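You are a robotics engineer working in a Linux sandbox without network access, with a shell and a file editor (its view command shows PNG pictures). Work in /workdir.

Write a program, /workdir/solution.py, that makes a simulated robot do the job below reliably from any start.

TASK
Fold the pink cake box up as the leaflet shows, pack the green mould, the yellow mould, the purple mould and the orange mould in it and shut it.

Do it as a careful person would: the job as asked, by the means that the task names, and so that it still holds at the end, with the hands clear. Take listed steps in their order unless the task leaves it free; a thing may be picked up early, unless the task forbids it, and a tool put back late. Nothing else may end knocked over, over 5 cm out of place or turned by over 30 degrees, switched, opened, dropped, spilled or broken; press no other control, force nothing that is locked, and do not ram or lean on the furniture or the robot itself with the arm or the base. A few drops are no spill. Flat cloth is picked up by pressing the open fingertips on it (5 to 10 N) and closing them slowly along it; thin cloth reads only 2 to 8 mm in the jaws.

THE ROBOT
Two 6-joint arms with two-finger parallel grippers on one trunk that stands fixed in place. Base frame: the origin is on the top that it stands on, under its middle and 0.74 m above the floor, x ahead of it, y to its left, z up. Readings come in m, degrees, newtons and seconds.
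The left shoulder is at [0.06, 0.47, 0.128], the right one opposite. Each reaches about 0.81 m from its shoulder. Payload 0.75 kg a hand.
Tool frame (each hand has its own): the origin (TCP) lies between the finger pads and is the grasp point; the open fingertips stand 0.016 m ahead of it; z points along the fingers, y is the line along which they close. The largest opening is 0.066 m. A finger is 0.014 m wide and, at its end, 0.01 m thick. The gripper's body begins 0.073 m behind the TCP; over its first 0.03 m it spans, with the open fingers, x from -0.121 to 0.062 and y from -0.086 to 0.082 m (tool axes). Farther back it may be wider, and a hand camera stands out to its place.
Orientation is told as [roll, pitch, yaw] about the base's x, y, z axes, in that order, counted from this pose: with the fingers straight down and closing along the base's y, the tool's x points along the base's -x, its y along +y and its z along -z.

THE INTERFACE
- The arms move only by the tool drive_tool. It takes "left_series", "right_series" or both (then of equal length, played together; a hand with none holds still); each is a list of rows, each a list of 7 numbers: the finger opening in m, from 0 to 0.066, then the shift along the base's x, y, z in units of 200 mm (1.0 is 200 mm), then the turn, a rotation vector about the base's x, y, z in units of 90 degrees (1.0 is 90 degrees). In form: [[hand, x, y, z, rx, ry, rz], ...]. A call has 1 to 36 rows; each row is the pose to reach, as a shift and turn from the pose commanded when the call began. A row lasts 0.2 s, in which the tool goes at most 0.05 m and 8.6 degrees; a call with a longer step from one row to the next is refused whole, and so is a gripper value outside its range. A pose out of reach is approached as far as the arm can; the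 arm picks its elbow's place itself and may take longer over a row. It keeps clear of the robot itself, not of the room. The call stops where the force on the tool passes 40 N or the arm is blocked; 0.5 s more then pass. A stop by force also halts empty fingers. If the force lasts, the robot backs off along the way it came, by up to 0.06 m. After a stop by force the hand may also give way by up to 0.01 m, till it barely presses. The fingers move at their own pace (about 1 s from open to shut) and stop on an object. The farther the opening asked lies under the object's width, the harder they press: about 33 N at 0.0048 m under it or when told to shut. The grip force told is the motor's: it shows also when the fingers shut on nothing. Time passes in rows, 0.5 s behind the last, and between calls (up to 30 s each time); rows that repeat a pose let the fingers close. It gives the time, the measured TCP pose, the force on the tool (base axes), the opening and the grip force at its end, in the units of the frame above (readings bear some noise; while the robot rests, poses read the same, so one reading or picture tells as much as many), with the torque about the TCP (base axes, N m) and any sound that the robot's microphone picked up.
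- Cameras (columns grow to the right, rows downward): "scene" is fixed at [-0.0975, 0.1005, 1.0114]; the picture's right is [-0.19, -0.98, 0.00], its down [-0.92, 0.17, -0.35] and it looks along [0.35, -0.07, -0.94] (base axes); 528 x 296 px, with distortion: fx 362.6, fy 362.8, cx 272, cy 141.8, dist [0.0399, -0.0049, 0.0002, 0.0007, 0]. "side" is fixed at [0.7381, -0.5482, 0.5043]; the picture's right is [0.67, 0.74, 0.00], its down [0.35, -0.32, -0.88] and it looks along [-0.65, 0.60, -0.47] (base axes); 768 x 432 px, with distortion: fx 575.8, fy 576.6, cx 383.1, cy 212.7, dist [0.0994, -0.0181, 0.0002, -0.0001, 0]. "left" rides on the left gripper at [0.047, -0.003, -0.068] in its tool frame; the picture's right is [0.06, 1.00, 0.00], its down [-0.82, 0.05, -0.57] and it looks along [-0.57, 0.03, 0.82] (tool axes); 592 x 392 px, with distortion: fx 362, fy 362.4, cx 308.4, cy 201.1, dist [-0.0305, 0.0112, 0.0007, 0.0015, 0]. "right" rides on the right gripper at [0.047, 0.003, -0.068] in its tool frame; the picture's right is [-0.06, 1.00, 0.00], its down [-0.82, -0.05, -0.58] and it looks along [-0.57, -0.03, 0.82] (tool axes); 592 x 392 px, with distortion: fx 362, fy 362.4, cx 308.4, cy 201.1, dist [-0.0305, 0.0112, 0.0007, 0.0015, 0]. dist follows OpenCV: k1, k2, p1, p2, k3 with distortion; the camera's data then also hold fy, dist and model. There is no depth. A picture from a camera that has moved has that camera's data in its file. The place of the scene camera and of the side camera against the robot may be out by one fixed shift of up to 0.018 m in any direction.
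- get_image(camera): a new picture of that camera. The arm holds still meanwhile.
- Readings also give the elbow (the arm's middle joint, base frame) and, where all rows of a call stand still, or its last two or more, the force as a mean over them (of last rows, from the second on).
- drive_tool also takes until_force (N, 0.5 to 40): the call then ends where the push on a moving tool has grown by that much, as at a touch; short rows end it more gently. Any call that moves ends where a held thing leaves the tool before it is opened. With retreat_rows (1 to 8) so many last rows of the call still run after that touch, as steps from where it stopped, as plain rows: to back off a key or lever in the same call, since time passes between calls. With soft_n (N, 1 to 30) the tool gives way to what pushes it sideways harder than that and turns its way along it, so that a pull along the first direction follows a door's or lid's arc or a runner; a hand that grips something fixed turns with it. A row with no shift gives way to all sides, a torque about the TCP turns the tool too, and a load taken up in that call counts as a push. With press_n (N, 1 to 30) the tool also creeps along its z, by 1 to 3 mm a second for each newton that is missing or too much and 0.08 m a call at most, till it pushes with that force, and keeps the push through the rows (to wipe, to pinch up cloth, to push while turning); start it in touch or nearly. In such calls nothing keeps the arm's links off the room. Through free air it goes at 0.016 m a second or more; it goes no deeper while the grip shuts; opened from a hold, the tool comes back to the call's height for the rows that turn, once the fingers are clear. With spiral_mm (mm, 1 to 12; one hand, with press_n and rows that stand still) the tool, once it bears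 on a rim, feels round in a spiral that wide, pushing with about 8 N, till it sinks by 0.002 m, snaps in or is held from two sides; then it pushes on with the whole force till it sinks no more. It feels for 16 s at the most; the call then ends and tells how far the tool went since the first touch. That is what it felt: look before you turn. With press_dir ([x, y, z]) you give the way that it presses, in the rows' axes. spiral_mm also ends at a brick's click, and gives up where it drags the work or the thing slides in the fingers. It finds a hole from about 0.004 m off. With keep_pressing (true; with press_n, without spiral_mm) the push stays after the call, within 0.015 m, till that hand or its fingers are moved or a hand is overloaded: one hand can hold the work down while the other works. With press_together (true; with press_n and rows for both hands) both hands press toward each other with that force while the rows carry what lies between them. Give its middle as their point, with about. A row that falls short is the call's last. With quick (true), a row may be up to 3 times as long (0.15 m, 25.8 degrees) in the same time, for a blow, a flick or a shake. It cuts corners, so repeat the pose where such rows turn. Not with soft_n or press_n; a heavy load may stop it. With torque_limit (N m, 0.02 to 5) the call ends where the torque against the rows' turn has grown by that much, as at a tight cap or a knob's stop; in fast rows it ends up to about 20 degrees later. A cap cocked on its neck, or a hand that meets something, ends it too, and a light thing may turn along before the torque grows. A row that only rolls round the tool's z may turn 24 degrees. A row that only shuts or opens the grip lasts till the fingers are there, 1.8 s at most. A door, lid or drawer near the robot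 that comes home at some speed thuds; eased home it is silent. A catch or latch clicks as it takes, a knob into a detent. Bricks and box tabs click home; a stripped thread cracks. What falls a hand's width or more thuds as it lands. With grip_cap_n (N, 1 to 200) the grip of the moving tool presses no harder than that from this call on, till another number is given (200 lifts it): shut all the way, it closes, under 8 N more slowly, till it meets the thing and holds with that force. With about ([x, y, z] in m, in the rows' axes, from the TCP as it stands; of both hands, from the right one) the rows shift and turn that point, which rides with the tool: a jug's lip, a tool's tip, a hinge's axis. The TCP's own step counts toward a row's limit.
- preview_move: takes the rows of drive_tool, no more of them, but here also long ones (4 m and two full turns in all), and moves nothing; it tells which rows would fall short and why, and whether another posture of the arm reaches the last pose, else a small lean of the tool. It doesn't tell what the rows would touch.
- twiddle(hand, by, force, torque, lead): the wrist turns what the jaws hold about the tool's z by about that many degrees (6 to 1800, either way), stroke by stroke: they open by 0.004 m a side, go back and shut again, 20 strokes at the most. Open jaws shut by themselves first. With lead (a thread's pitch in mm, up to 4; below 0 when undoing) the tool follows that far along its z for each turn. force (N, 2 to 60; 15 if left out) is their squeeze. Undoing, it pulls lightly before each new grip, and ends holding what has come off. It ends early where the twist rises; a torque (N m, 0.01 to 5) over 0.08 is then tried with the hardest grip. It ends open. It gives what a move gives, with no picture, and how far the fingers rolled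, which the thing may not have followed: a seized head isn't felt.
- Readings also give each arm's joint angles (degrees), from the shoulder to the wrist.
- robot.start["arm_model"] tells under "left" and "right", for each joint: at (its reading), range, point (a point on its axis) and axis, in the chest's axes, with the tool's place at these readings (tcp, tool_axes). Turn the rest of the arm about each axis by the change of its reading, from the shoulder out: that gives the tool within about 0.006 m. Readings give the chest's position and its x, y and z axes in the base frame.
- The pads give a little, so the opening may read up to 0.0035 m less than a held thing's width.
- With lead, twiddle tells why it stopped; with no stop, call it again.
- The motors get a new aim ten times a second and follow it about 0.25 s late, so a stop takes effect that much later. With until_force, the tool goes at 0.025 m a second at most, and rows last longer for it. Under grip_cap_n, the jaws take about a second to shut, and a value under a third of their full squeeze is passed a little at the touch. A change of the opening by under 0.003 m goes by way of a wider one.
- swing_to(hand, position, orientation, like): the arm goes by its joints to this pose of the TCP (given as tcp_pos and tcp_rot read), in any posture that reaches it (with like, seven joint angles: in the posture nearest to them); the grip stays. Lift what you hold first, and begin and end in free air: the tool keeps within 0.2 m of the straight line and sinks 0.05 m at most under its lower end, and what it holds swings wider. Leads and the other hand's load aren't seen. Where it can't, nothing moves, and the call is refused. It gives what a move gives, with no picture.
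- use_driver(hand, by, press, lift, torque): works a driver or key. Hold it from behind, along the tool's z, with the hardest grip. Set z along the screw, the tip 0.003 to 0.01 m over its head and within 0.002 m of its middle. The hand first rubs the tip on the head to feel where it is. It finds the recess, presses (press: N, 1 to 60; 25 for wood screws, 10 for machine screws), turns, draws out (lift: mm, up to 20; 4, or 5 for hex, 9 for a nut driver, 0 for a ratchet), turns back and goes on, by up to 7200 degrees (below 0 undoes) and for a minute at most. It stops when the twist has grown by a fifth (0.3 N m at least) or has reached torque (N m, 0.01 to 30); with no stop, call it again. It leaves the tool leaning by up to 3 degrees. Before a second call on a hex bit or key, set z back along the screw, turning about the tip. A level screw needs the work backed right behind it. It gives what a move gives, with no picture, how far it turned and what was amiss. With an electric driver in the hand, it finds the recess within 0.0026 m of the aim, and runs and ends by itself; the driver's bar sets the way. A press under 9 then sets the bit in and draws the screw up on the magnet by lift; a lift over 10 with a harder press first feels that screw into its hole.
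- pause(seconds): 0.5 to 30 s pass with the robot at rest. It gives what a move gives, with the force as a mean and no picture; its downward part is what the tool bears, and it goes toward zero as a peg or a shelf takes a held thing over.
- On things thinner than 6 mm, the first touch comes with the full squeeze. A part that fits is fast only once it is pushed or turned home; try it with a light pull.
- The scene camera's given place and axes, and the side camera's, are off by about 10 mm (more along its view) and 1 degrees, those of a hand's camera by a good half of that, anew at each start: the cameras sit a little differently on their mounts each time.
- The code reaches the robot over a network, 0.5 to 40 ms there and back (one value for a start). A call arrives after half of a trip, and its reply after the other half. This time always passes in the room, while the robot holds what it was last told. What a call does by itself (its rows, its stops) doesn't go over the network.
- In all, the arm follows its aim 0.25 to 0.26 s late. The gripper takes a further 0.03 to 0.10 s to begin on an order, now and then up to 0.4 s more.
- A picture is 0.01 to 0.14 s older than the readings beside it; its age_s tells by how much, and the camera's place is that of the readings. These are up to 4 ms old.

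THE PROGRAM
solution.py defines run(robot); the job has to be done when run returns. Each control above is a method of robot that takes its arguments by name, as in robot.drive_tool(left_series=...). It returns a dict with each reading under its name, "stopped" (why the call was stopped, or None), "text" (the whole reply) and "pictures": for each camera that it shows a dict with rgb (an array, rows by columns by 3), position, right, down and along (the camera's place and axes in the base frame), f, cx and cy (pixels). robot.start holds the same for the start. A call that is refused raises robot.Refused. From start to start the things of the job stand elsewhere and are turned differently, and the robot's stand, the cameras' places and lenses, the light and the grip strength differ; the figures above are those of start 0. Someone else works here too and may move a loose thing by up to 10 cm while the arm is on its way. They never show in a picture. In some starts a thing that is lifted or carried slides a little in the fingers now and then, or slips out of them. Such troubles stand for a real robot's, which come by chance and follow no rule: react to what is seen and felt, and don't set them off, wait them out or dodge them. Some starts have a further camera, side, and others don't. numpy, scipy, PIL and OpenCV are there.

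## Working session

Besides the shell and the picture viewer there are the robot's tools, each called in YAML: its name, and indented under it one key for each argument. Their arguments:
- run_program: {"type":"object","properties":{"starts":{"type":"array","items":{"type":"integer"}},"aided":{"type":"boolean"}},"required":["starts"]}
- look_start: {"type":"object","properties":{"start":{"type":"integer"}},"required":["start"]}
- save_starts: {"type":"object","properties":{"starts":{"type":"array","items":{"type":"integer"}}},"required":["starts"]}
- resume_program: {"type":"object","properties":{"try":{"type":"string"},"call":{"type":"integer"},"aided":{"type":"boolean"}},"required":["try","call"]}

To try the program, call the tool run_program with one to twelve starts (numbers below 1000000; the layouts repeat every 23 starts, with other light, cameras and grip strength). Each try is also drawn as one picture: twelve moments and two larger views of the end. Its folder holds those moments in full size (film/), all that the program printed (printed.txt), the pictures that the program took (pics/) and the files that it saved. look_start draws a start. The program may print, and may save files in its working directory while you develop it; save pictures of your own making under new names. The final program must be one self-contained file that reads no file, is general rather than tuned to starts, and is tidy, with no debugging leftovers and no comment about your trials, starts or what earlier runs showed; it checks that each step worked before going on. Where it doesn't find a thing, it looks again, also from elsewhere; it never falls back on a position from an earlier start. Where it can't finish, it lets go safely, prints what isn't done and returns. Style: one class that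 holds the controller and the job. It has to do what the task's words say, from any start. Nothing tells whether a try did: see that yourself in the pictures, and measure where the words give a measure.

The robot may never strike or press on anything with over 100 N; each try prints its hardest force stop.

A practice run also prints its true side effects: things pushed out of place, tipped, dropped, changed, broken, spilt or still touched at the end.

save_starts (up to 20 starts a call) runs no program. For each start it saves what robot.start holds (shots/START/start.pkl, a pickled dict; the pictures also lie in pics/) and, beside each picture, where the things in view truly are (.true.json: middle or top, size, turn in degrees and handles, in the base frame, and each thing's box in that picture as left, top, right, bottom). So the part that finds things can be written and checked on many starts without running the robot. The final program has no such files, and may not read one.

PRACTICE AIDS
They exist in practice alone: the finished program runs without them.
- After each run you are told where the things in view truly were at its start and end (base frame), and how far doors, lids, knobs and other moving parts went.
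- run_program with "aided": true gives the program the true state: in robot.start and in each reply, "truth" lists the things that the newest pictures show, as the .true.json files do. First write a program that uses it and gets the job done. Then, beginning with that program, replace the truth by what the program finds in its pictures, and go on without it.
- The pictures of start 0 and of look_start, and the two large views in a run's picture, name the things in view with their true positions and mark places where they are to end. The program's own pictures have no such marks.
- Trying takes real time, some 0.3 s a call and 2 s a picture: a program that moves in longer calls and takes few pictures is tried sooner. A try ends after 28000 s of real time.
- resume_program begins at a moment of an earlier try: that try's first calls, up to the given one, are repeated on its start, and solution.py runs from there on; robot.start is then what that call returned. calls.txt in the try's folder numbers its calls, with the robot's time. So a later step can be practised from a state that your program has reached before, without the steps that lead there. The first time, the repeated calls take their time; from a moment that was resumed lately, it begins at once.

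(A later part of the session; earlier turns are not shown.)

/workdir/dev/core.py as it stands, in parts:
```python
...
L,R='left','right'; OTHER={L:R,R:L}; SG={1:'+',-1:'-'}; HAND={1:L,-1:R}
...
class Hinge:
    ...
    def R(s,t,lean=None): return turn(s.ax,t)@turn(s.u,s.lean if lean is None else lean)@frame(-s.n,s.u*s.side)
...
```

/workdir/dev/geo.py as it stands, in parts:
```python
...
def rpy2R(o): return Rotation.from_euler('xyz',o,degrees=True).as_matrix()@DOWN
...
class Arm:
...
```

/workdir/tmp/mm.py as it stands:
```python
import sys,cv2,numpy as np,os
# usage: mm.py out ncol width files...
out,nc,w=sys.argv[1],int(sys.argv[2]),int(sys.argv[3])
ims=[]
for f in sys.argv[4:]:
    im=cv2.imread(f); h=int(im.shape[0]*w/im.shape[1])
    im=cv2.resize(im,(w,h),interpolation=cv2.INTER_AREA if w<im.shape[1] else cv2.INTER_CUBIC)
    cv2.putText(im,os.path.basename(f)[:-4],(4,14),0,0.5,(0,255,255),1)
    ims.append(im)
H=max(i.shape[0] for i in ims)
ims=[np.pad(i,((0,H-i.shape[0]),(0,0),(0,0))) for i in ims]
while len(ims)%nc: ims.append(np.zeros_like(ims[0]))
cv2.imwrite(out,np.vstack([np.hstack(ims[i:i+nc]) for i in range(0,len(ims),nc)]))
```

```bash
cd /workdir; python3 tmp/mm.py tmp/v.png 4 400 $(for i in $(seq 0 22); do ls shots/$i/pics/*scene.png; done); cat dev/vis.py dev/edge.py dev/fitk.py dev/exp1.py dev/lay.py
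```

```text
from kin import *
def camR(pic): return Rot.from_matrix(np.c_[pic['right'],pic['down'],pic['along']]).as_matrix()
def proj(pic,P,R=None,t=None):
    R=camR(pic) if R is None else R; t=np.asarray(pic['position']) if t is None else t
    X=(np.asarray(P)-t)@R; z=np.maximum(X[...,2],1e-4); x=X[...,0]/z; y=X[...,1]/z
    k1,k2,p1,p2,k3=pic['dist']; r=np.minimum(x*x+y*y,2.5); f=1+k1*r+k2*r*r+k3*r**3
    return np.stack([pic['f']*(x*f+2*p1*x*y+p2*(r+2*x*x))+pic['cx'],pic['fy']*(y*f+p1*(r+2*y*y)+2*p2*x*y)+pic['cy']],-1)
PIV={'back wall':(-.0541,0),'front wall':(.0541,0),'left back ear':(-.0826,-.105),'right back ear':(-.0826,.105),'left front ear':(.0826,-.105),'right front ear':(.0826,.105),
'left inner wall':(0,-.1711),'right inner wall':(0,.1711),'left outer wall':(0,-.1082),'right outer wall':(0,.1082),'left wall top':(0,-.1643),'right wall top':(0,.1643)}
def truepose(truths):
    A=[];B=[]
    for tr in truths:
        for t in tr:
            n=t['name'][14:]
            if n in PIV: A.append(PIV[n]);B.append(t['pivot'][:2])
            if t['name']=='pink cake box': A.append((0,0));B.append(t['centre'][:2])
    U=np.unique(np.c_[A,B],axis=0);A=U[:,:2];B=U[:,2:]
    a=A-A.mean(0);b=B-B.mean(0); th=np.arctan2((a[:,0]*b[:,1]-a[:,1]*b[:,0]).sum(),(a*b).sum())
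    R=Rz(np.degrees(th)); return np.r_[B.mean(0)-R[:2,:2]@A.mean(0),0],R
def rect(pic,c,B,R=None,t=None,res=0.0005,z=0.003,xr=(-.28,.13),yr=(-.25,.25)):
    X,Y=np.meshgrid(np.arange(*xr,res),np.arange(*yr,res),indexing='ij')
    P=np.stack([X,Y,np.full_like(X,z)],-1)@B.T+c
    uv=proj(pic,P,R,t).astype(np.float32)
    return cv2.remap(pic['rgb'],uv[...,0],uv[...,1],cv2.INTER_CUBIC)
from vis import *
from scipy.ndimage import map_coordinates
half=[(100.5,0),(103.5,7.3),(110.5,10.5),(110.5,105),(108.3,105)]
mid=[(107,130),(93,154),(61.5,154),(57.7,150.5),(57.7,105),(54,105),(55.6,112),(55.6,164.5),(51.5,164.5),(49,226.5),(39,226.5),(37.5,229.3),(19.5,229.3),(18,226.5)]
half+=mid+[(-x,y) for x,y in mid[::-1]]
half+=[(-108.3,105),(-110.5,105),(-110.5,97),(-113,97),(-113.7,104),(-117,112),(-123,119.5),(-136,130),(-157,143),(-191,143),(-209,97.5),(-215,97.5),(-215,93),(-247,93),(-256,90.5),(-262.5,84),(-265,75),(-265,0)]
half=np.array(half)/1000; OUT=np.r_[half,half[-2:0:-1]*[1,-1]]
def samples(poly,step=.003,minlen=.008):
    P=[];N=[];I=[]
    for i,(a,b) in enumerate(zip(poly,np.roll(poly,-1,0))):
        L=np.linalg.norm(b-a)
        if L<minlen: continue
        d=(b-a)/L
        for s in np.arange(.002,L-.0015,step): P.append(a+d*s);N.append([d[1],-d[0]]);I.append(i)
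    return np.array(P),np.array(N),np.array(I)
SP,SN,SI=samples(OUT)
for sx in(1,-1):
    for sy in(1,-1):
        a,b,c=samples(np.array([(17,99),(17,103.7),(40,103.7),(40,99)])/1000,.002,.004)
        SP=np.r_[SP,a*[sx,sy]];SN=np.r_[SN,b*[sx,sy]];SI=np.r_[SI,c+1000]
def pinkness(rgb):
    f=rgb.astype(np.float32); return cv2.GaussianBlur(f[...,0]-f[...,1],(0,0),.6)
def dark(rgb): return cv2.dilate((cv2.morphologyEx((rgb.max(-1)<85).astype(np.uint8),cv2.MORPH_OPEN,np.ones((11,11)))),np.ones((11,11)))>0
def find(f,m,uv,n,w):
    s=np.arange(-w-2,w+2.01,.5); G=uv[:,None]+n[:,None]*s[None,:,None]
    v=map_coordinates(f,[G[...,1],G[...,0]],order=1,cval=np.nan); bad=map_coordinates(m.astype(np.float32),[G[...,1],G[...,0]],order=1,cval=1)>0
    g=v[:,:-4]-v[:,4:]; g[np.isnan(g)|bad[:,2:-2]]=0; g*=np.exp(-.5*(s[2:-2]/(1.5*w))**2)
    k=np.clip(g.argmax(1),1,g.shape[1]-2); i=np.arange(len(k)); a,b,c=g[i,k-1],g[i,k],g[i,k+1]
    off=s[2:-2][k]+.25*(a-c)/np.minimum(a-2*b+c,-1e-6)
    return off,(b>14)&(a>0)&(c>0)&(np.abs(off)<w)
def refine(pic,c,B,R,t,ws=(14,8,5,3,3),prior=(.05,.02)):
    f=pinkness(pic['rgb']);m=dark(pic['rgb']);P=np.c_[SP,np.full(len(SP),.003)]@B.T+c;N=np.c_[SN,np.zeros(len(SN))]@B.T
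    for w in ws:
        uv=proj(pic,P,R,t); T=np.cross([0,0,1],N); tg=proj(pic,P+T*1e-3,R,t)-uv; n=np.c_[tg[:,1],-tg[:,0]]; n/=np.linalg.norm(n,axis=1)[:,None]+1e-9
        n*=np.sign(((proj(pic,P+N*1e-3,R,t)-uv)*n).sum(1))[:,None]
        off,ok=find(f,m,uv,n,w); ok&=((P-t)@R[:,2]>.02); tgt=(uv+n*off[:,None])[ok]; n=n[ok]
        if ok.sum()<20: return R,t,9,0,None,None
        for it in range(6):
            fun=lambda x:((proj(pic,P[ok],rv(x[:3])@R,t+x[3:])-tgt)*n).sum(1)
            r=fun(np.zeros(6)); J=np.stack([(fun(e*1e-5)-r)/1e-5 for e in np.eye(6)],1)
            W=1/(1+(r/max(.4,w/4*.7**it))**2); H=J.T@(J*W[:,None])
            x=-np.linalg.solve(H+np.diag([1/.01**2]*3+[1/.003**2]*3)*(1 if w>3 else .01),J.T@(W*r)); R=rv(x[:3])@R;t=t+x[3:]
    return R,t,np.median(np.abs(r)),ok.sum(),H,(ok,r)
if __name__=='__main__':
    old=pickle.load(open('al.pkl','rb'));k=0;out=[];res={}
    for run in('006_start9','006_start11'):
        d=pickle.load(open(f'../runs/{run}/log.pkl','rb')); L=d['log']; c,B=truepose([l['truth'] for l in L])
        for i,l in enumerate(L):
            x=old[k][2];k+=1;p=l['pic']
            R,t,e,n,H,rr=refine(p,c,B,rv(x[:3])@camR(p),p['position']+x[3:],ws=(8,5,3,3,3))
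            out.append(dict(run=run,h=l['h'],R=R,t=t,e=e,n=n,H=H,r=l['r'],Rc=camR(p),tc=p['position'],cmd=(l['p'],l['R'])))
            if rr:
                for s,v in zip(SI[rr[0]],rr[1]): res.setdefault(s,[]).append(v)
    pickle.dump(out,open('poses.pkl','wb'))
    np.set_printoptions(precision=1,suppress=True,linewidth=200)
    for o in out[::4]:
        h=o['h'];r=o['r'];Rt=rpy2R(r[h+'_tcp_rot']);pt=np.array(r[h+'_tcp_pos'])
        dR=o['R']@o['Rc'].T; tip=o['t']+dR@(pt-o['tc'])
        print(h[0],o['n'],'%.2f'%o['e'],'rot',np.degrees(logR(dR)),'tool',np.degrees(Rt.T@logR(dR)),'tcp',(tip-pt)*1e3,'sag',(pt-o['cmd'][0])*1e3,np.array(r[h+'_joint angles'])[J6].round(0))
    print({int(k):round(float(np.median(v)),1) for k,v in sorted(res.items()) if abs(np.median(v))>.25})
from edge import *
from scipy.optimize import least_squares
np.set_printoptions(precision=2,suppress=True,linewidth=200)
out=pickle.load(open('poses.pkl','rb'))
def grav(K,q):
    p,R,P,A=K.fk(q,True)
    ms=[(1,.79,P[1]+.74*(P[2]-P[1])),(2,.32,P[2]+.53*(P[3]-P[2])),(3,.41,.5*(P[3]+P[4])),(4,.115,P[4]+.047*R[:,2]),(5,.6,p+R@[-.028,0,-.095])]
    return np.array([sum(A[j]@np.cross(c-P[j],[0,0,-9.81*m]) for k,m,c in ms if k>=j) for j in range(6)])
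for run in('006_start9','006_start11'):
  st=pickle.load(open(f'../runs/{run}/log.pkl','rb'))['start']
  for h in('right','left'):
    K=Kin(st,h); O=[o for o in out if o['run']==run and o['h']==h and o['n']>120 and o['e']<.45]
    rows=[]
    for o in O:
        r=o['r'];q=np.radians(np.array(r[h+'_joint angles'])[J6]); p,R,P,A=K.fk(q,True); tau=grav(K,q)
        y=np.r_[logR(o['R']@o['Rc'].T),o['t']-o['tc']]
        Jq=np.r_[A.T,np.cross(A,o['tc']-P).T]; Jc=np.block([[R,np.zeros((3,3))],[np.zeros((3,3)),R]])
        C=np.linalg.inv(o['H'])*1.0**2+np.diag([.002**2]*3+[.0005**2]*3); W=np.linalg.cholesky(np.linalg.inv(C)).T
        qc,_=K.ik(*o['cmd'],q)
        rows.append((y,Jq,Jc,tau,W,q,qc,p-np.array(r[h+'_tcp_pos']),o['tc']-p))
    print(run,h,len(O),'fk err mm',np.abs([r[7] for r in rows]).max(0)*1e3)
    for name in('off','off+flex','off+flex+lash','off+flex+lash+cyc'):
        Ms=[];sg=[]
        for y,Jq,Jc,tau,W,q,qc,_,_ in rows:
            M=[Jq,Jc];sg=[.03]*6+[.02]*3+[.008]*3
            if 'flex' in name: M.append(Jq*tau); sg+=[.03]*6
            if 'lash' in name: M.append(Jq*np.tanh(tau/.03)); sg+=[.01]*6
            if 'cyc' in name: M+=[Jq*np.sin(q),Jq*np.cos(q)]; sg+=[.01]*12
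            Ms.append(np.hstack(M))
        A=np.vstack([r[4]@M for r,M in zip(rows,Ms)]+[np.diag(1/np.array(sg))]); b=np.r_[np.concatenate([r[4]@r[0] for r in rows]),np.zeros(len(sg))]
        x=np.linalg.lstsq(A,b,rcond=None)[0]; E=np.array([r[0]-M@x for r,M in zip(rows,Ms)])
        Et=np.array([e[3:]+np.cross(e[:3],-r[8]) for e,r in zip(E,rows)])
        print(' ',name,'chi %.2f'%np.sqrt(np.mean((A@x-b)**2)),'rot',np.degrees(E[:,:3].std(0)),'tcp',Et.std(0)*1e3)
        if name in('off+flex',): print('     off',np.degrees(x[:6]),'cam',np.degrees(x[6:9]),x[9:12]*1e3,'rest',np.degrees(x[12:]))
    D=np.degrees([r[5]-r[6] for r in rows]); T=np.array([r[3] for r in rows])
    print('   q-qc mean',D.mean(0),'std',D.std(0),'tau mean',T.mean(0),'slope',np.array([np.polyfit(T[:,j],D[:,j],1)[0] for j in range(1,6)]))
def run(robot):
    st=robot.start; K={h:Kin(st,h) for h in('left','right')}
    b=[t for t in st['truth'] if t['name']=='pink cake box'][0]
    c=np.array(b['centre']); B=Rz(b['yaw']-90)
    rng=np.random.default_rng(1); log=[]
    camp=np.array([0.047,0,-0.068]); look=np.array([-0.57,0,0.82])
    for h,sg in(('right',-1),('left',1)):
        n=0
        while n<24:
            tgt=c+B@np.array([rng.uniform(-.1,.03),sg*rng.uniform(-0.02,.13),0])
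            yaw=rng.uniform(-180,180); tilt=rng.uniform(0,35); az=rng.uniform(-180,180)
            d=Rz(az)@np.array([np.sin(np.radians(tilt)),0,-np.cos(np.radians(tilt))])
            R=frame(d,y=Rz(yaw)@[0,1,0])@rv([0,np.radians(35-10),0])
            dist=rng.uniform(.2,.36)
            p=tgt-d*dist-R@camp
            if p[2]<0.1 or p[0]<0.13: continue
            w=p-0.2*R[:,2]
            if w[0]<0.13: continue
            q,e=K[h].best(p,R)
            if e>1e-3 or abs(q[3])>1.5 or q[2]<0.25: continue
            like=np.insert(np.degrees(q),2,0).tolist()
            try: r=robot.swing_to(hand=h,position=p.tolist(),orientation=R2rpy(R).tolist(),like=like)
            except robot.Refused as ex: print('ref',ex); continue
            g=robot.get_image(camera=h)
            log.append(dict(h=h,p=p,R=R,q=q,r={k:v for k,v in r.items() if k not in('pictures',)},pic=g['pictures'][h],truth=g['truth'])); n+=1
        robot.swing_to(hand=h,position=[0.33,0.45*sg,0.25],orientation=[0,0,0])
    g=robot.get_image(camera='scene')
    pickle.dump(dict(log=log,start=st,scene=g),open('log.pkl','wb'))
from geo import *
import json
np.set_printoptions(precision=3,suppress=True,linewidth=200)
from vis import rect as rectify
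def things(n):
    out=[]
    for c in('scene','side','left','right'):
        try: tr=json.load(open(f'/workdir/shots/{n}/pics/000_{c}.true.json'))
        except FileNotFoundError: continue
        out+=tr if isinstance(tr,list) else tr['things']
    return out
if __name__=='__main__':
  P=np.vstack([np.array(v[3])[i]+t*(np.roll(v[3],-1,0)[i]-np.array(v[3])[i]) for v in PANELS.values() for i in range(len(v[3])) for t in(0,.25,.5,.75)])/1e3
  for n in range(23):
    tr=things(n); b=[t for t in tr if t['name']=='pink cake box'][0]; M=np.unique([t['centre'] for t in tr if t['name']=='mould'],axis=0); w=([t for t in tr if 'board' in t['name']]+[dict(centre=M.mean(0),yaw=np.degrees(np.arctan2(*(M[0]-M.mean(0))[1::-1]))+45)])[0]
    d=pickle.load(open(f'/workdir/shots/{n}/start.pkl','rb')); p=d['pictures']['scene']
    im=rectify(p,np.zeros(3),np.eye(3),res=.002,z=0,xr=(.25,.5),yr=(-.55,.55)).astype(float); g=np.median(im[...,2]/im[...,0].clip(1),1); g=g[:-2]-g[2:]; xe=.25+.002*(g.argmax()+1)
    c0=np.array(b['centre'][:2]); y0=b['yaw']-90; Wb=Rz(w['yaw'])[:2,:2]
    def cl(c,y):
        X=c+P@Rz(y)[:2,:2].T; D=np.abs((X-w['centre'][:2])@Wb)-.085
        return np.where(D.max(1)<0,D.max(1),np.linalg.norm(np.maximum(D,0),axis=1)).min(),np.linalg.norm(X-[.06,-.47],axis=1).min(),X[:,0].min(),(c+np.array([[-.015,.13],[-.015,-.13]])@Rz(y)[:2,:2].T)[:,0].max()-xe
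    c1=np.array([xe-.07,-.125]); C=np.array([cl(c0+t*(c1-c0),y0*(1-t)) for t in np.linspace(0,1,21)])
    print(n,'edge %.3f'%xe,c0,'%4.0f'%y0,'board',np.array(w['centre'][:2]),'%2.0f'%(w['yaw']%90),'| board',C[0,0].round(3),C[:,0].min().round(3),C[-1,0].round(3),'foot',C[:,1].min().round(3),'xmin',C[0,2].round(3),C[:,2].min().round(3),'press',C[:,3].max().round(3))
```

View /workdir/tmp/v.png

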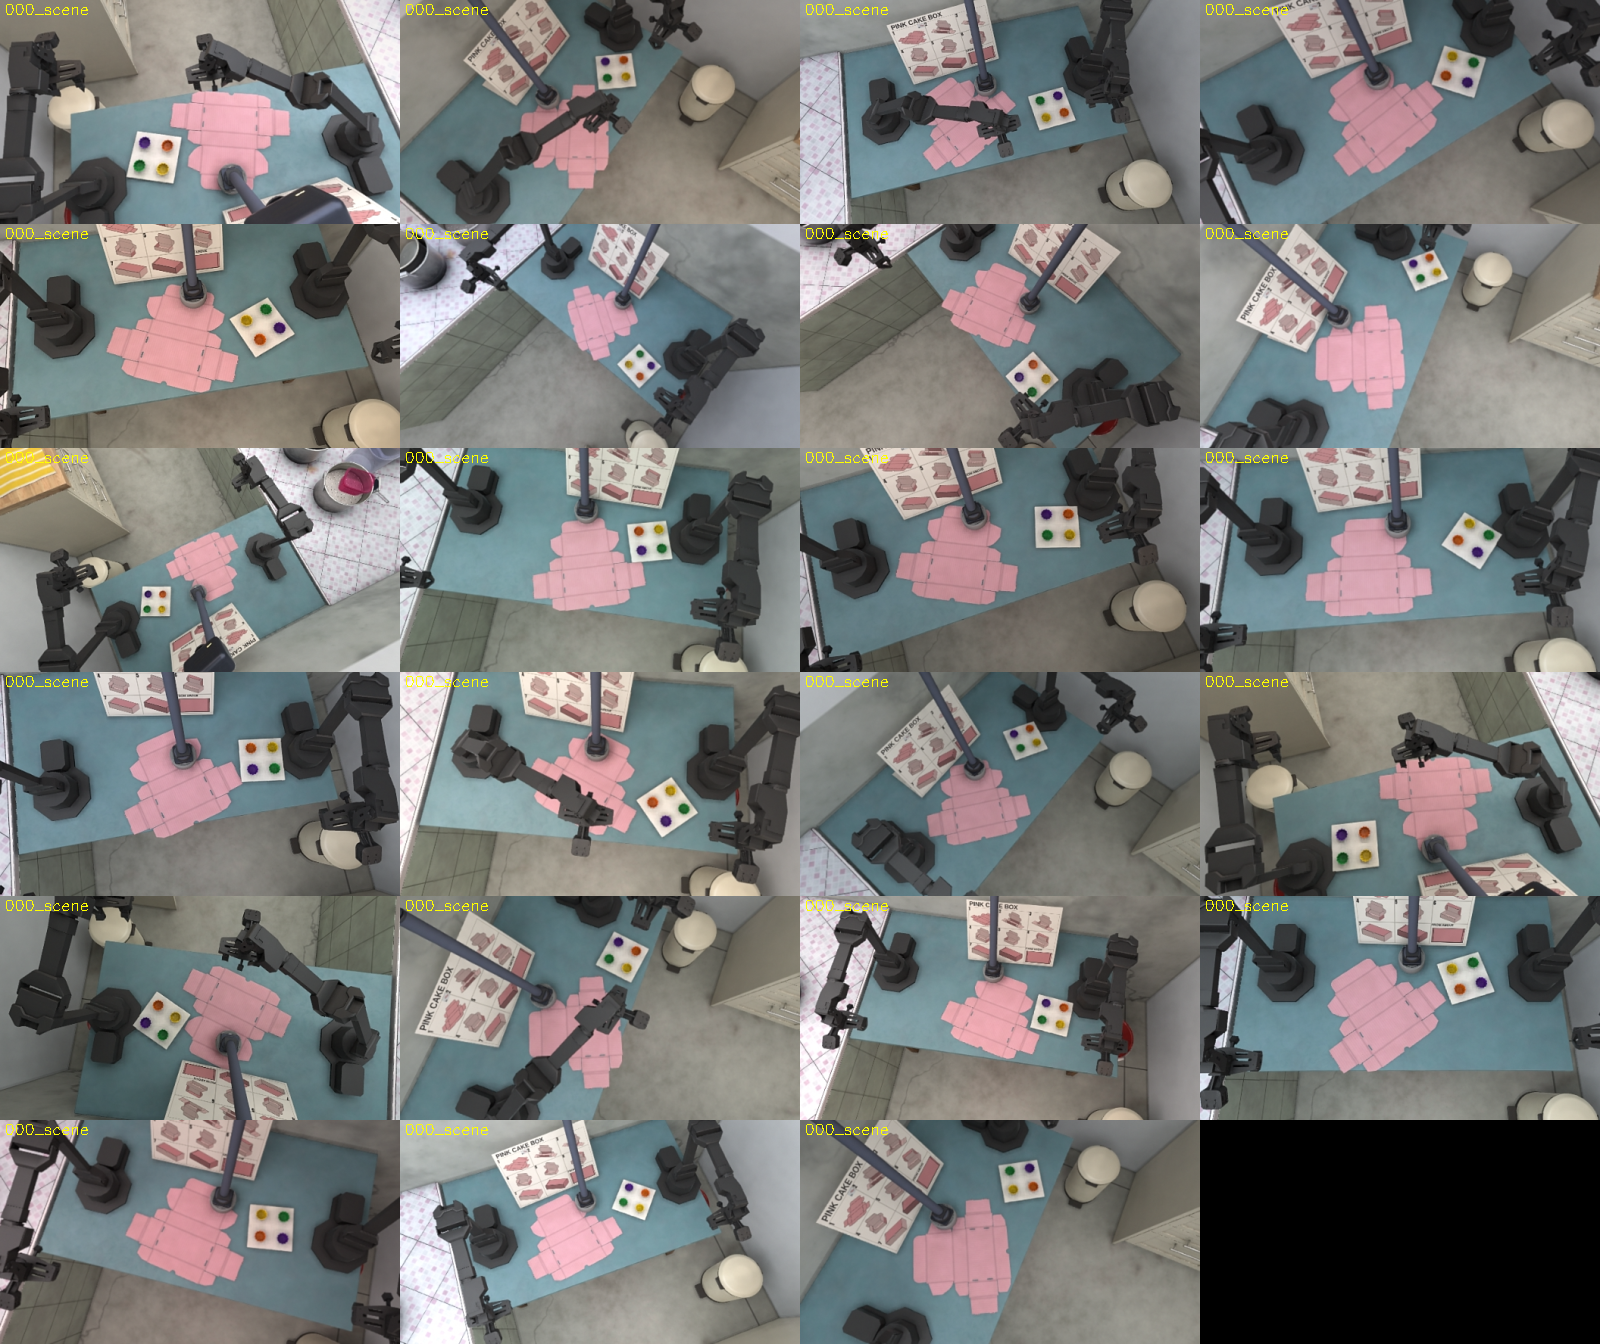

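```bash
cd /workdir/dev; python3 fitk.py; cd ..; python3 tmp/mm.py tmp/v.png 3 520 $(ls runs/006_start11/pics/*right.png | sed -n '2p;5p;9p') runs/056_start11/pics/*left.png runs/056_start11/pics/*right.png $(ls runs/060_start11/pics/*left.png | tail -4)
```

```text
006_start9 right 24 fk err mm [0.53 0.52 0.67]
  off chi 1.65 rot [0.42 0.31 0.23] tcp [1.05 1.42 1.31]
  off+flex chi 1.59 rot [0.43 0.3  0.23] tcp [1.01 1.38 1.28]
     off [-0.02 -0.17 -0.29  1.07 -0.34 -0.22] cam [ 0.19 -0.19 -0.23] [-4.17  6.2   6.56] rest [ 0.   -0.    0.19  0.4  -0.49  0.53]
  off+flex+lash chi 1.56 rot [0.44 0.29 0.23] tcp [1.01 1.38 1.29]
  off+flex+lash+cyc chi 1.44 rot [0.43 0.3  0.2 ] tcp [1.   1.38 1.17]
   q-qc mean [-0.02  1.14  0.72 -0.02 -0.02  0.05] std [0.24 0.69 0.56 0.31 0.25 0.44] tau mean [ 0.    7.29  3.39 -0.    0.    0.01] slope [-0.04 -1.99  1.47  0.93  3.2 ]
006_start9 left 20 fk err mm [0.28 0.44 0.47]
  off chi 1.63 rot [0.42 0.36 0.16] tcp [1.31 1.43 1.21]
  off+flex chi 1.58 rot [0.44 0.37 0.15] tcp [1.32 1.44 1.16]
     off [ 1.38  0.38  0.04 -1.73 -1.01  0.42] cam [ 0.16 -0.37 -0.42] [-3.71  2.78  5.64] rest [ 0.    0.03 -0.12  0.01  0.07 -1.33]
  off+flex+lash chi 1.54 rot [0.44 0.36 0.15] tcp [1.33 1.44 1.16]
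  off+flex+lash+cyc chi 1.42 rot [0.44 0.36 0.1 ] tcp [1.33 1.3  1.13]
   q-qc mean [ 0.03  0.69  0.48 -0.16  0.01 -0.16] std [0.25 0.48 0.43 0.37 0.21 0.37] tau mean [ 0.    5.2   3.37 -0.05  0.01  0.  ] slope [-0.2  -0.36  1.84  0.74 -2.53]
006_start11 right 24 fk err mm [0.52 0.33 0.46]
  off chi 1.43 rot [0.35 0.35 0.15] tcp [1.39 1.41 1.03]
  off+flex chi 1.35 rot [0.37 0.33 0.16] tcp [1.45 1.33 1.05]
     off [ 2.2   0.25  0.03 -3.5  -1.21 -0.52] cam [-0.83 -0.42 -0.17] [-1.03 -3.22 -1.81] rest [-0.   -0.04 -0.12  0.59 -0.31  0.72]
  off+flex+lash chi 1.33 rot [0.36 0.33 0.16] tcp [1.45 1.35 1.04]
  off+flex+lash+cyc chi 1.22 rot [0.35 0.33 0.15] tcp [1.55 1.28 1.04]
   q-qc mean [ 0.03  0.78  0.53  0.01 -0.03  0.02] std [0.24 0.47 0.43 0.31 0.23 0.44] tau mean [ 0.    4.83  3.26 -0.07 -0.08 -0.01] slope [-0.08 -0.06  1.03  1.01  4.96]
006_start11 left 24 fk err mm [0.6  0.34 0.59]
  off chi 1.44 rot [0.33 0.28 0.12] tcp [0.86 1.26 0.9 ]
  off+flex chi 1.26 rot [0.34 0.24 0.13] tcp [0.81 1.28 0.54]
     off [ 1.85 -0.84 -0.29 -1.8  -2.37  0.17] cam [ 0.53 -0.15 -0.19] [-2.57  2.37  4.99] rest [ 0.    0.09  0.06  0.34 -0.39  0.4 ]
  off+flex+lash chi 1.23 rot [0.34 0.24 0.13] tcp [0.8  1.28 0.54]
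  off+flex+lash+cyc chi 1.16 rot [0.33 0.25 0.13] tcp [0.79 1.31 0.47]
   q-qc mean [ 0.01  1.06  0.56 -0.11  0.06 -0.04] std [0.24 0.73 0.68 0.31 0.37 0.4 ] tau mean [ 0.    7.08  3.44 -0.11  0.04 -0.  ] slope [-0.3  -2.07  1.69  2.17  5.34]
```

View /workdir/tmp/v.png

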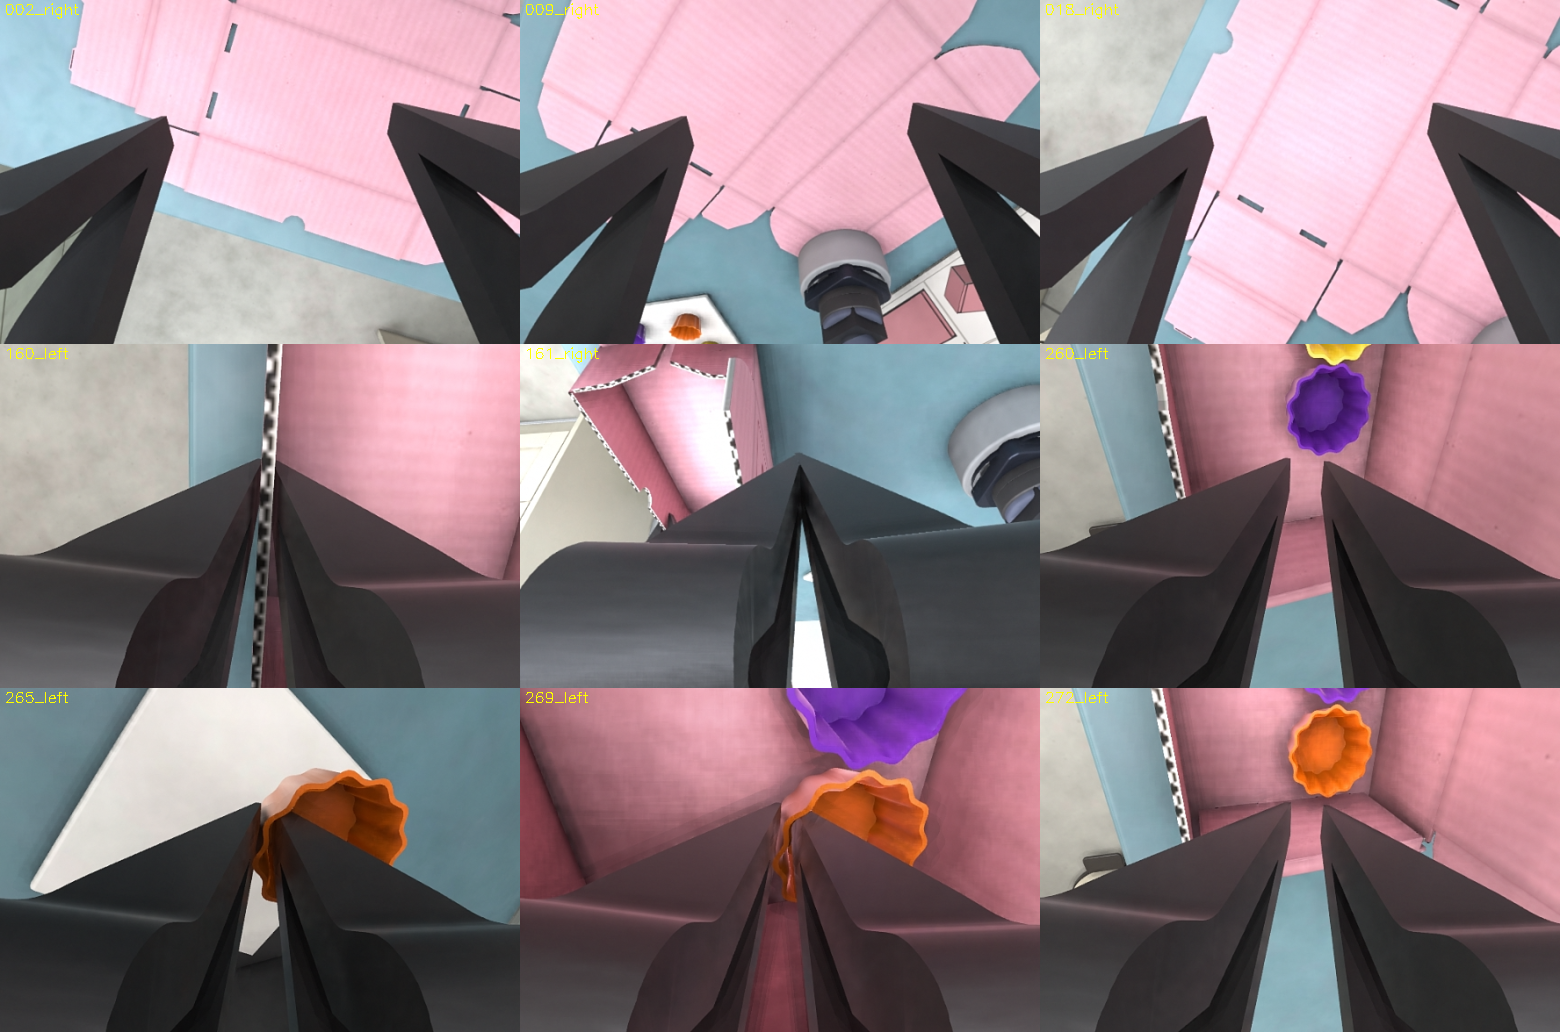

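```bash
cd /workdir/dev; python3 - <<'E'
import pickle,numpy as np,cv2
d=pickle.load(open('../runs/006_start11/log.pkl','rb')); l=d['log'][3]
print({k:v for k,v in l['pic'].items() if k!='rgb'}); print(l['r']['right_tcp_pos'],l['r']['right_tcp_rot'])
st=d['start']; print(st.keys()); print(st['arm_model']['left']); print({k:v for k,v in st['pictures']['scene'].items() if k!='rgb'})
from geo import *
for n in(0,5,11):
    st=pickle.load(open(f'../shots/{n}/start.pkl','rb'))
    for h in SIDE:
        A=Arm(st,h); p=st['pictures'][h]; R=rpy2R(st[h+'_tcp_rot']); print(A.sh,A.l2,A.l3,(np.array(p['position'])-st[h+'_tcp_pos'])@R,(R.T@np.c_[p['right'],p['down'],p['along']]).round(3).tolist())
out=[]
for n in(1,5,8,10,13,16):
    f=pickle.load(open(f'../shots/{n}/start.pkl','rb'))['pictures']['scene']['rgb'].astype(np.float32)
    out.append(((.65*f[...,0]+.35*f[...,2]-f[...,1])/(f.mean(2)+20)))
for f in('056_start11/pics/161_right.png','006_start11/pics/018_right.png','060_start11/pics/269_left.png'):
    f=cv2.resize(cv2.imread('../runs/'+f)[...,::-1],(528,296)).astype(np.float32); out.append(((.65*f[...,0]+.35*f[...,2]-f[...,1])/(f.mean(2)+20)))
I=np.vstack([np.hstack(out[i:i+3]) for i in(0,3,6)]); cv2.imwrite('../tmp/v.png',cv2.applyColorMap(np.clip((I+.1)/.4*255,0,255).astype(np.uint8),cv2.COLORMAP_JET))
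E
```

```text
{'position': array([ 0.2447, -0.2088,  0.2387]), 'right': array([-0.8108, -0.581 ,  0.072 ]), 'down': array([-0.4093,  0.6505,  0.6398]), 'along': array([-0.4185,  0.4892, -0.7652]), 'f': 362.0, 'cx': 308.4, 'cy': 201.1, 'fy': 362.4, 'dist': array([-0.0305,  0.0112,  0.0007,  0.0015,  0.    ]), 'model': 'radial', 'age_s': 0.025}
[0.21, -0.1689, 0.1747] [3.9, -5.0, 128.8]
dict_keys(['stopped', 'text', 'time', 'left_tcp_pos', 'left_tcp_rot', 'left_wrist_force', 'left_ft_torque', 'left_finger_gap', 'left_finger_force', 'left_joint angles', 'left_elbow', 'right_tcp_pos', 'right_tcp_rot', 'right_wrist_force', 'right_ft_torque', 'right_finger_gap', 'right_finger_force', 'right_joint angles', 'right_elbow', 'chest position', 'chest axes', 'truth', 'pictures', 'arm_model'])
{'at': [23.36, -12.39, 0.0, 101.64, -0.06, 91.85, 23.22], 'range': [[-175.0, 175.0], [-104.0, 70.0], [0.0, 0.0], [2.0, 178.0], [-175.0, 175.0], [-105.0, 126.0], [-175.0, 175.0]], 'point': [[0.06, 0.47, -0.048], [0.06, 0.47, 0.0], [0.06, 0.47, 0.0], [0.0543, 0.4725, 0.3058], [0.2379, 0.3932, 0.3084], [0.3297, 0.3535, 0.3098], [0.3279, 0.3544, 0.205]], 'axis': [[0.0, 0.0, -1.0], [0.3966, 0.918, 0.0], [0.0, 0.0, 0.0], [0.3966, 0.918, 0.0], [-0.9179, 0.3965, -0.0131], [0.3966, 0.918, 0.0011], [0.0172, -0.0087, 0.9998]], 'slides': [False, False, False, False, False, False, False], 'tcp': [0.3263, 0.3552, 0.11], 'tool_axes': [[-0.9999, 0.0017, 0.0164], [0.0018, 1.0, 0.0086], [-0.0164, 0.0087, -0.9998]]}
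{'position': array([ 0.4849, -0.0017,  1.0121]), 'right': array([0.0811, 0.9967, 0.    ]), 'down': array([ 0.9427, -0.0767, -0.3248]), 'along': array([-0.3237,  0.0263, -0.9458]), 'f': 371.6, 'cx': 272.0, 'cy': 141.8, 'fy': 371.8, 'dist': array([ 0.0399, -0.0049,  0.0002,  0.0007,  0.    ]), 'model': 'radial', 'age_s': 0.081}
[0.0601 0.47   0.1281] 0.3 0.2 [ 0.04739892 -0.00316163 -0.06829463] [[0.059, -0.818, -0.573], [0.998, 0.048, 0.034], [-0.0, -0.574, 0.819]]
[ 0.0601 -0.47    0.1281] 0.3 0.2 [ 0.04710425  0.00267201 -0.06840059] [[-0.06, -0.817, -0.574], [0.998, -0.049, -0.035], [0.001, -0.575, 0.818]]
[0.0598 0.4699 0.1279] 0.3 0.2 [ 0.04659043 -0.00274151 -0.06810724] [[0.061, -0.817, -0.573], [0.998, 0.05, 0.035], [0.0, -0.574, 0.819]]
[ 0.0598 -0.4701  0.1279] 0.3 0.2 [ 0.04673588  0.00314318 -0.06822095] [[-0.058, -0.817, -0.574], [0.998, -0.048, -0.033], [-0.0, -0.575, 0.818]]
[0.06   0.4699 0.1281] 0.3 0.2 [ 0.04667811 -0.00308014 -0.06870478] [[0.059, -0.817, -0.574], [0.998, 0.048, 0.034], [-0.0, -0.575, 0.818]]
[ 0.06   -0.4701  0.1281] 0.3 0.2 [ 0.04692833  0.00284081 -0.06821167] [[-0.061, -0.816, -0.575], [0.998, -0.05, -0.034], [-0.001, -0.576, 0.818]]
```

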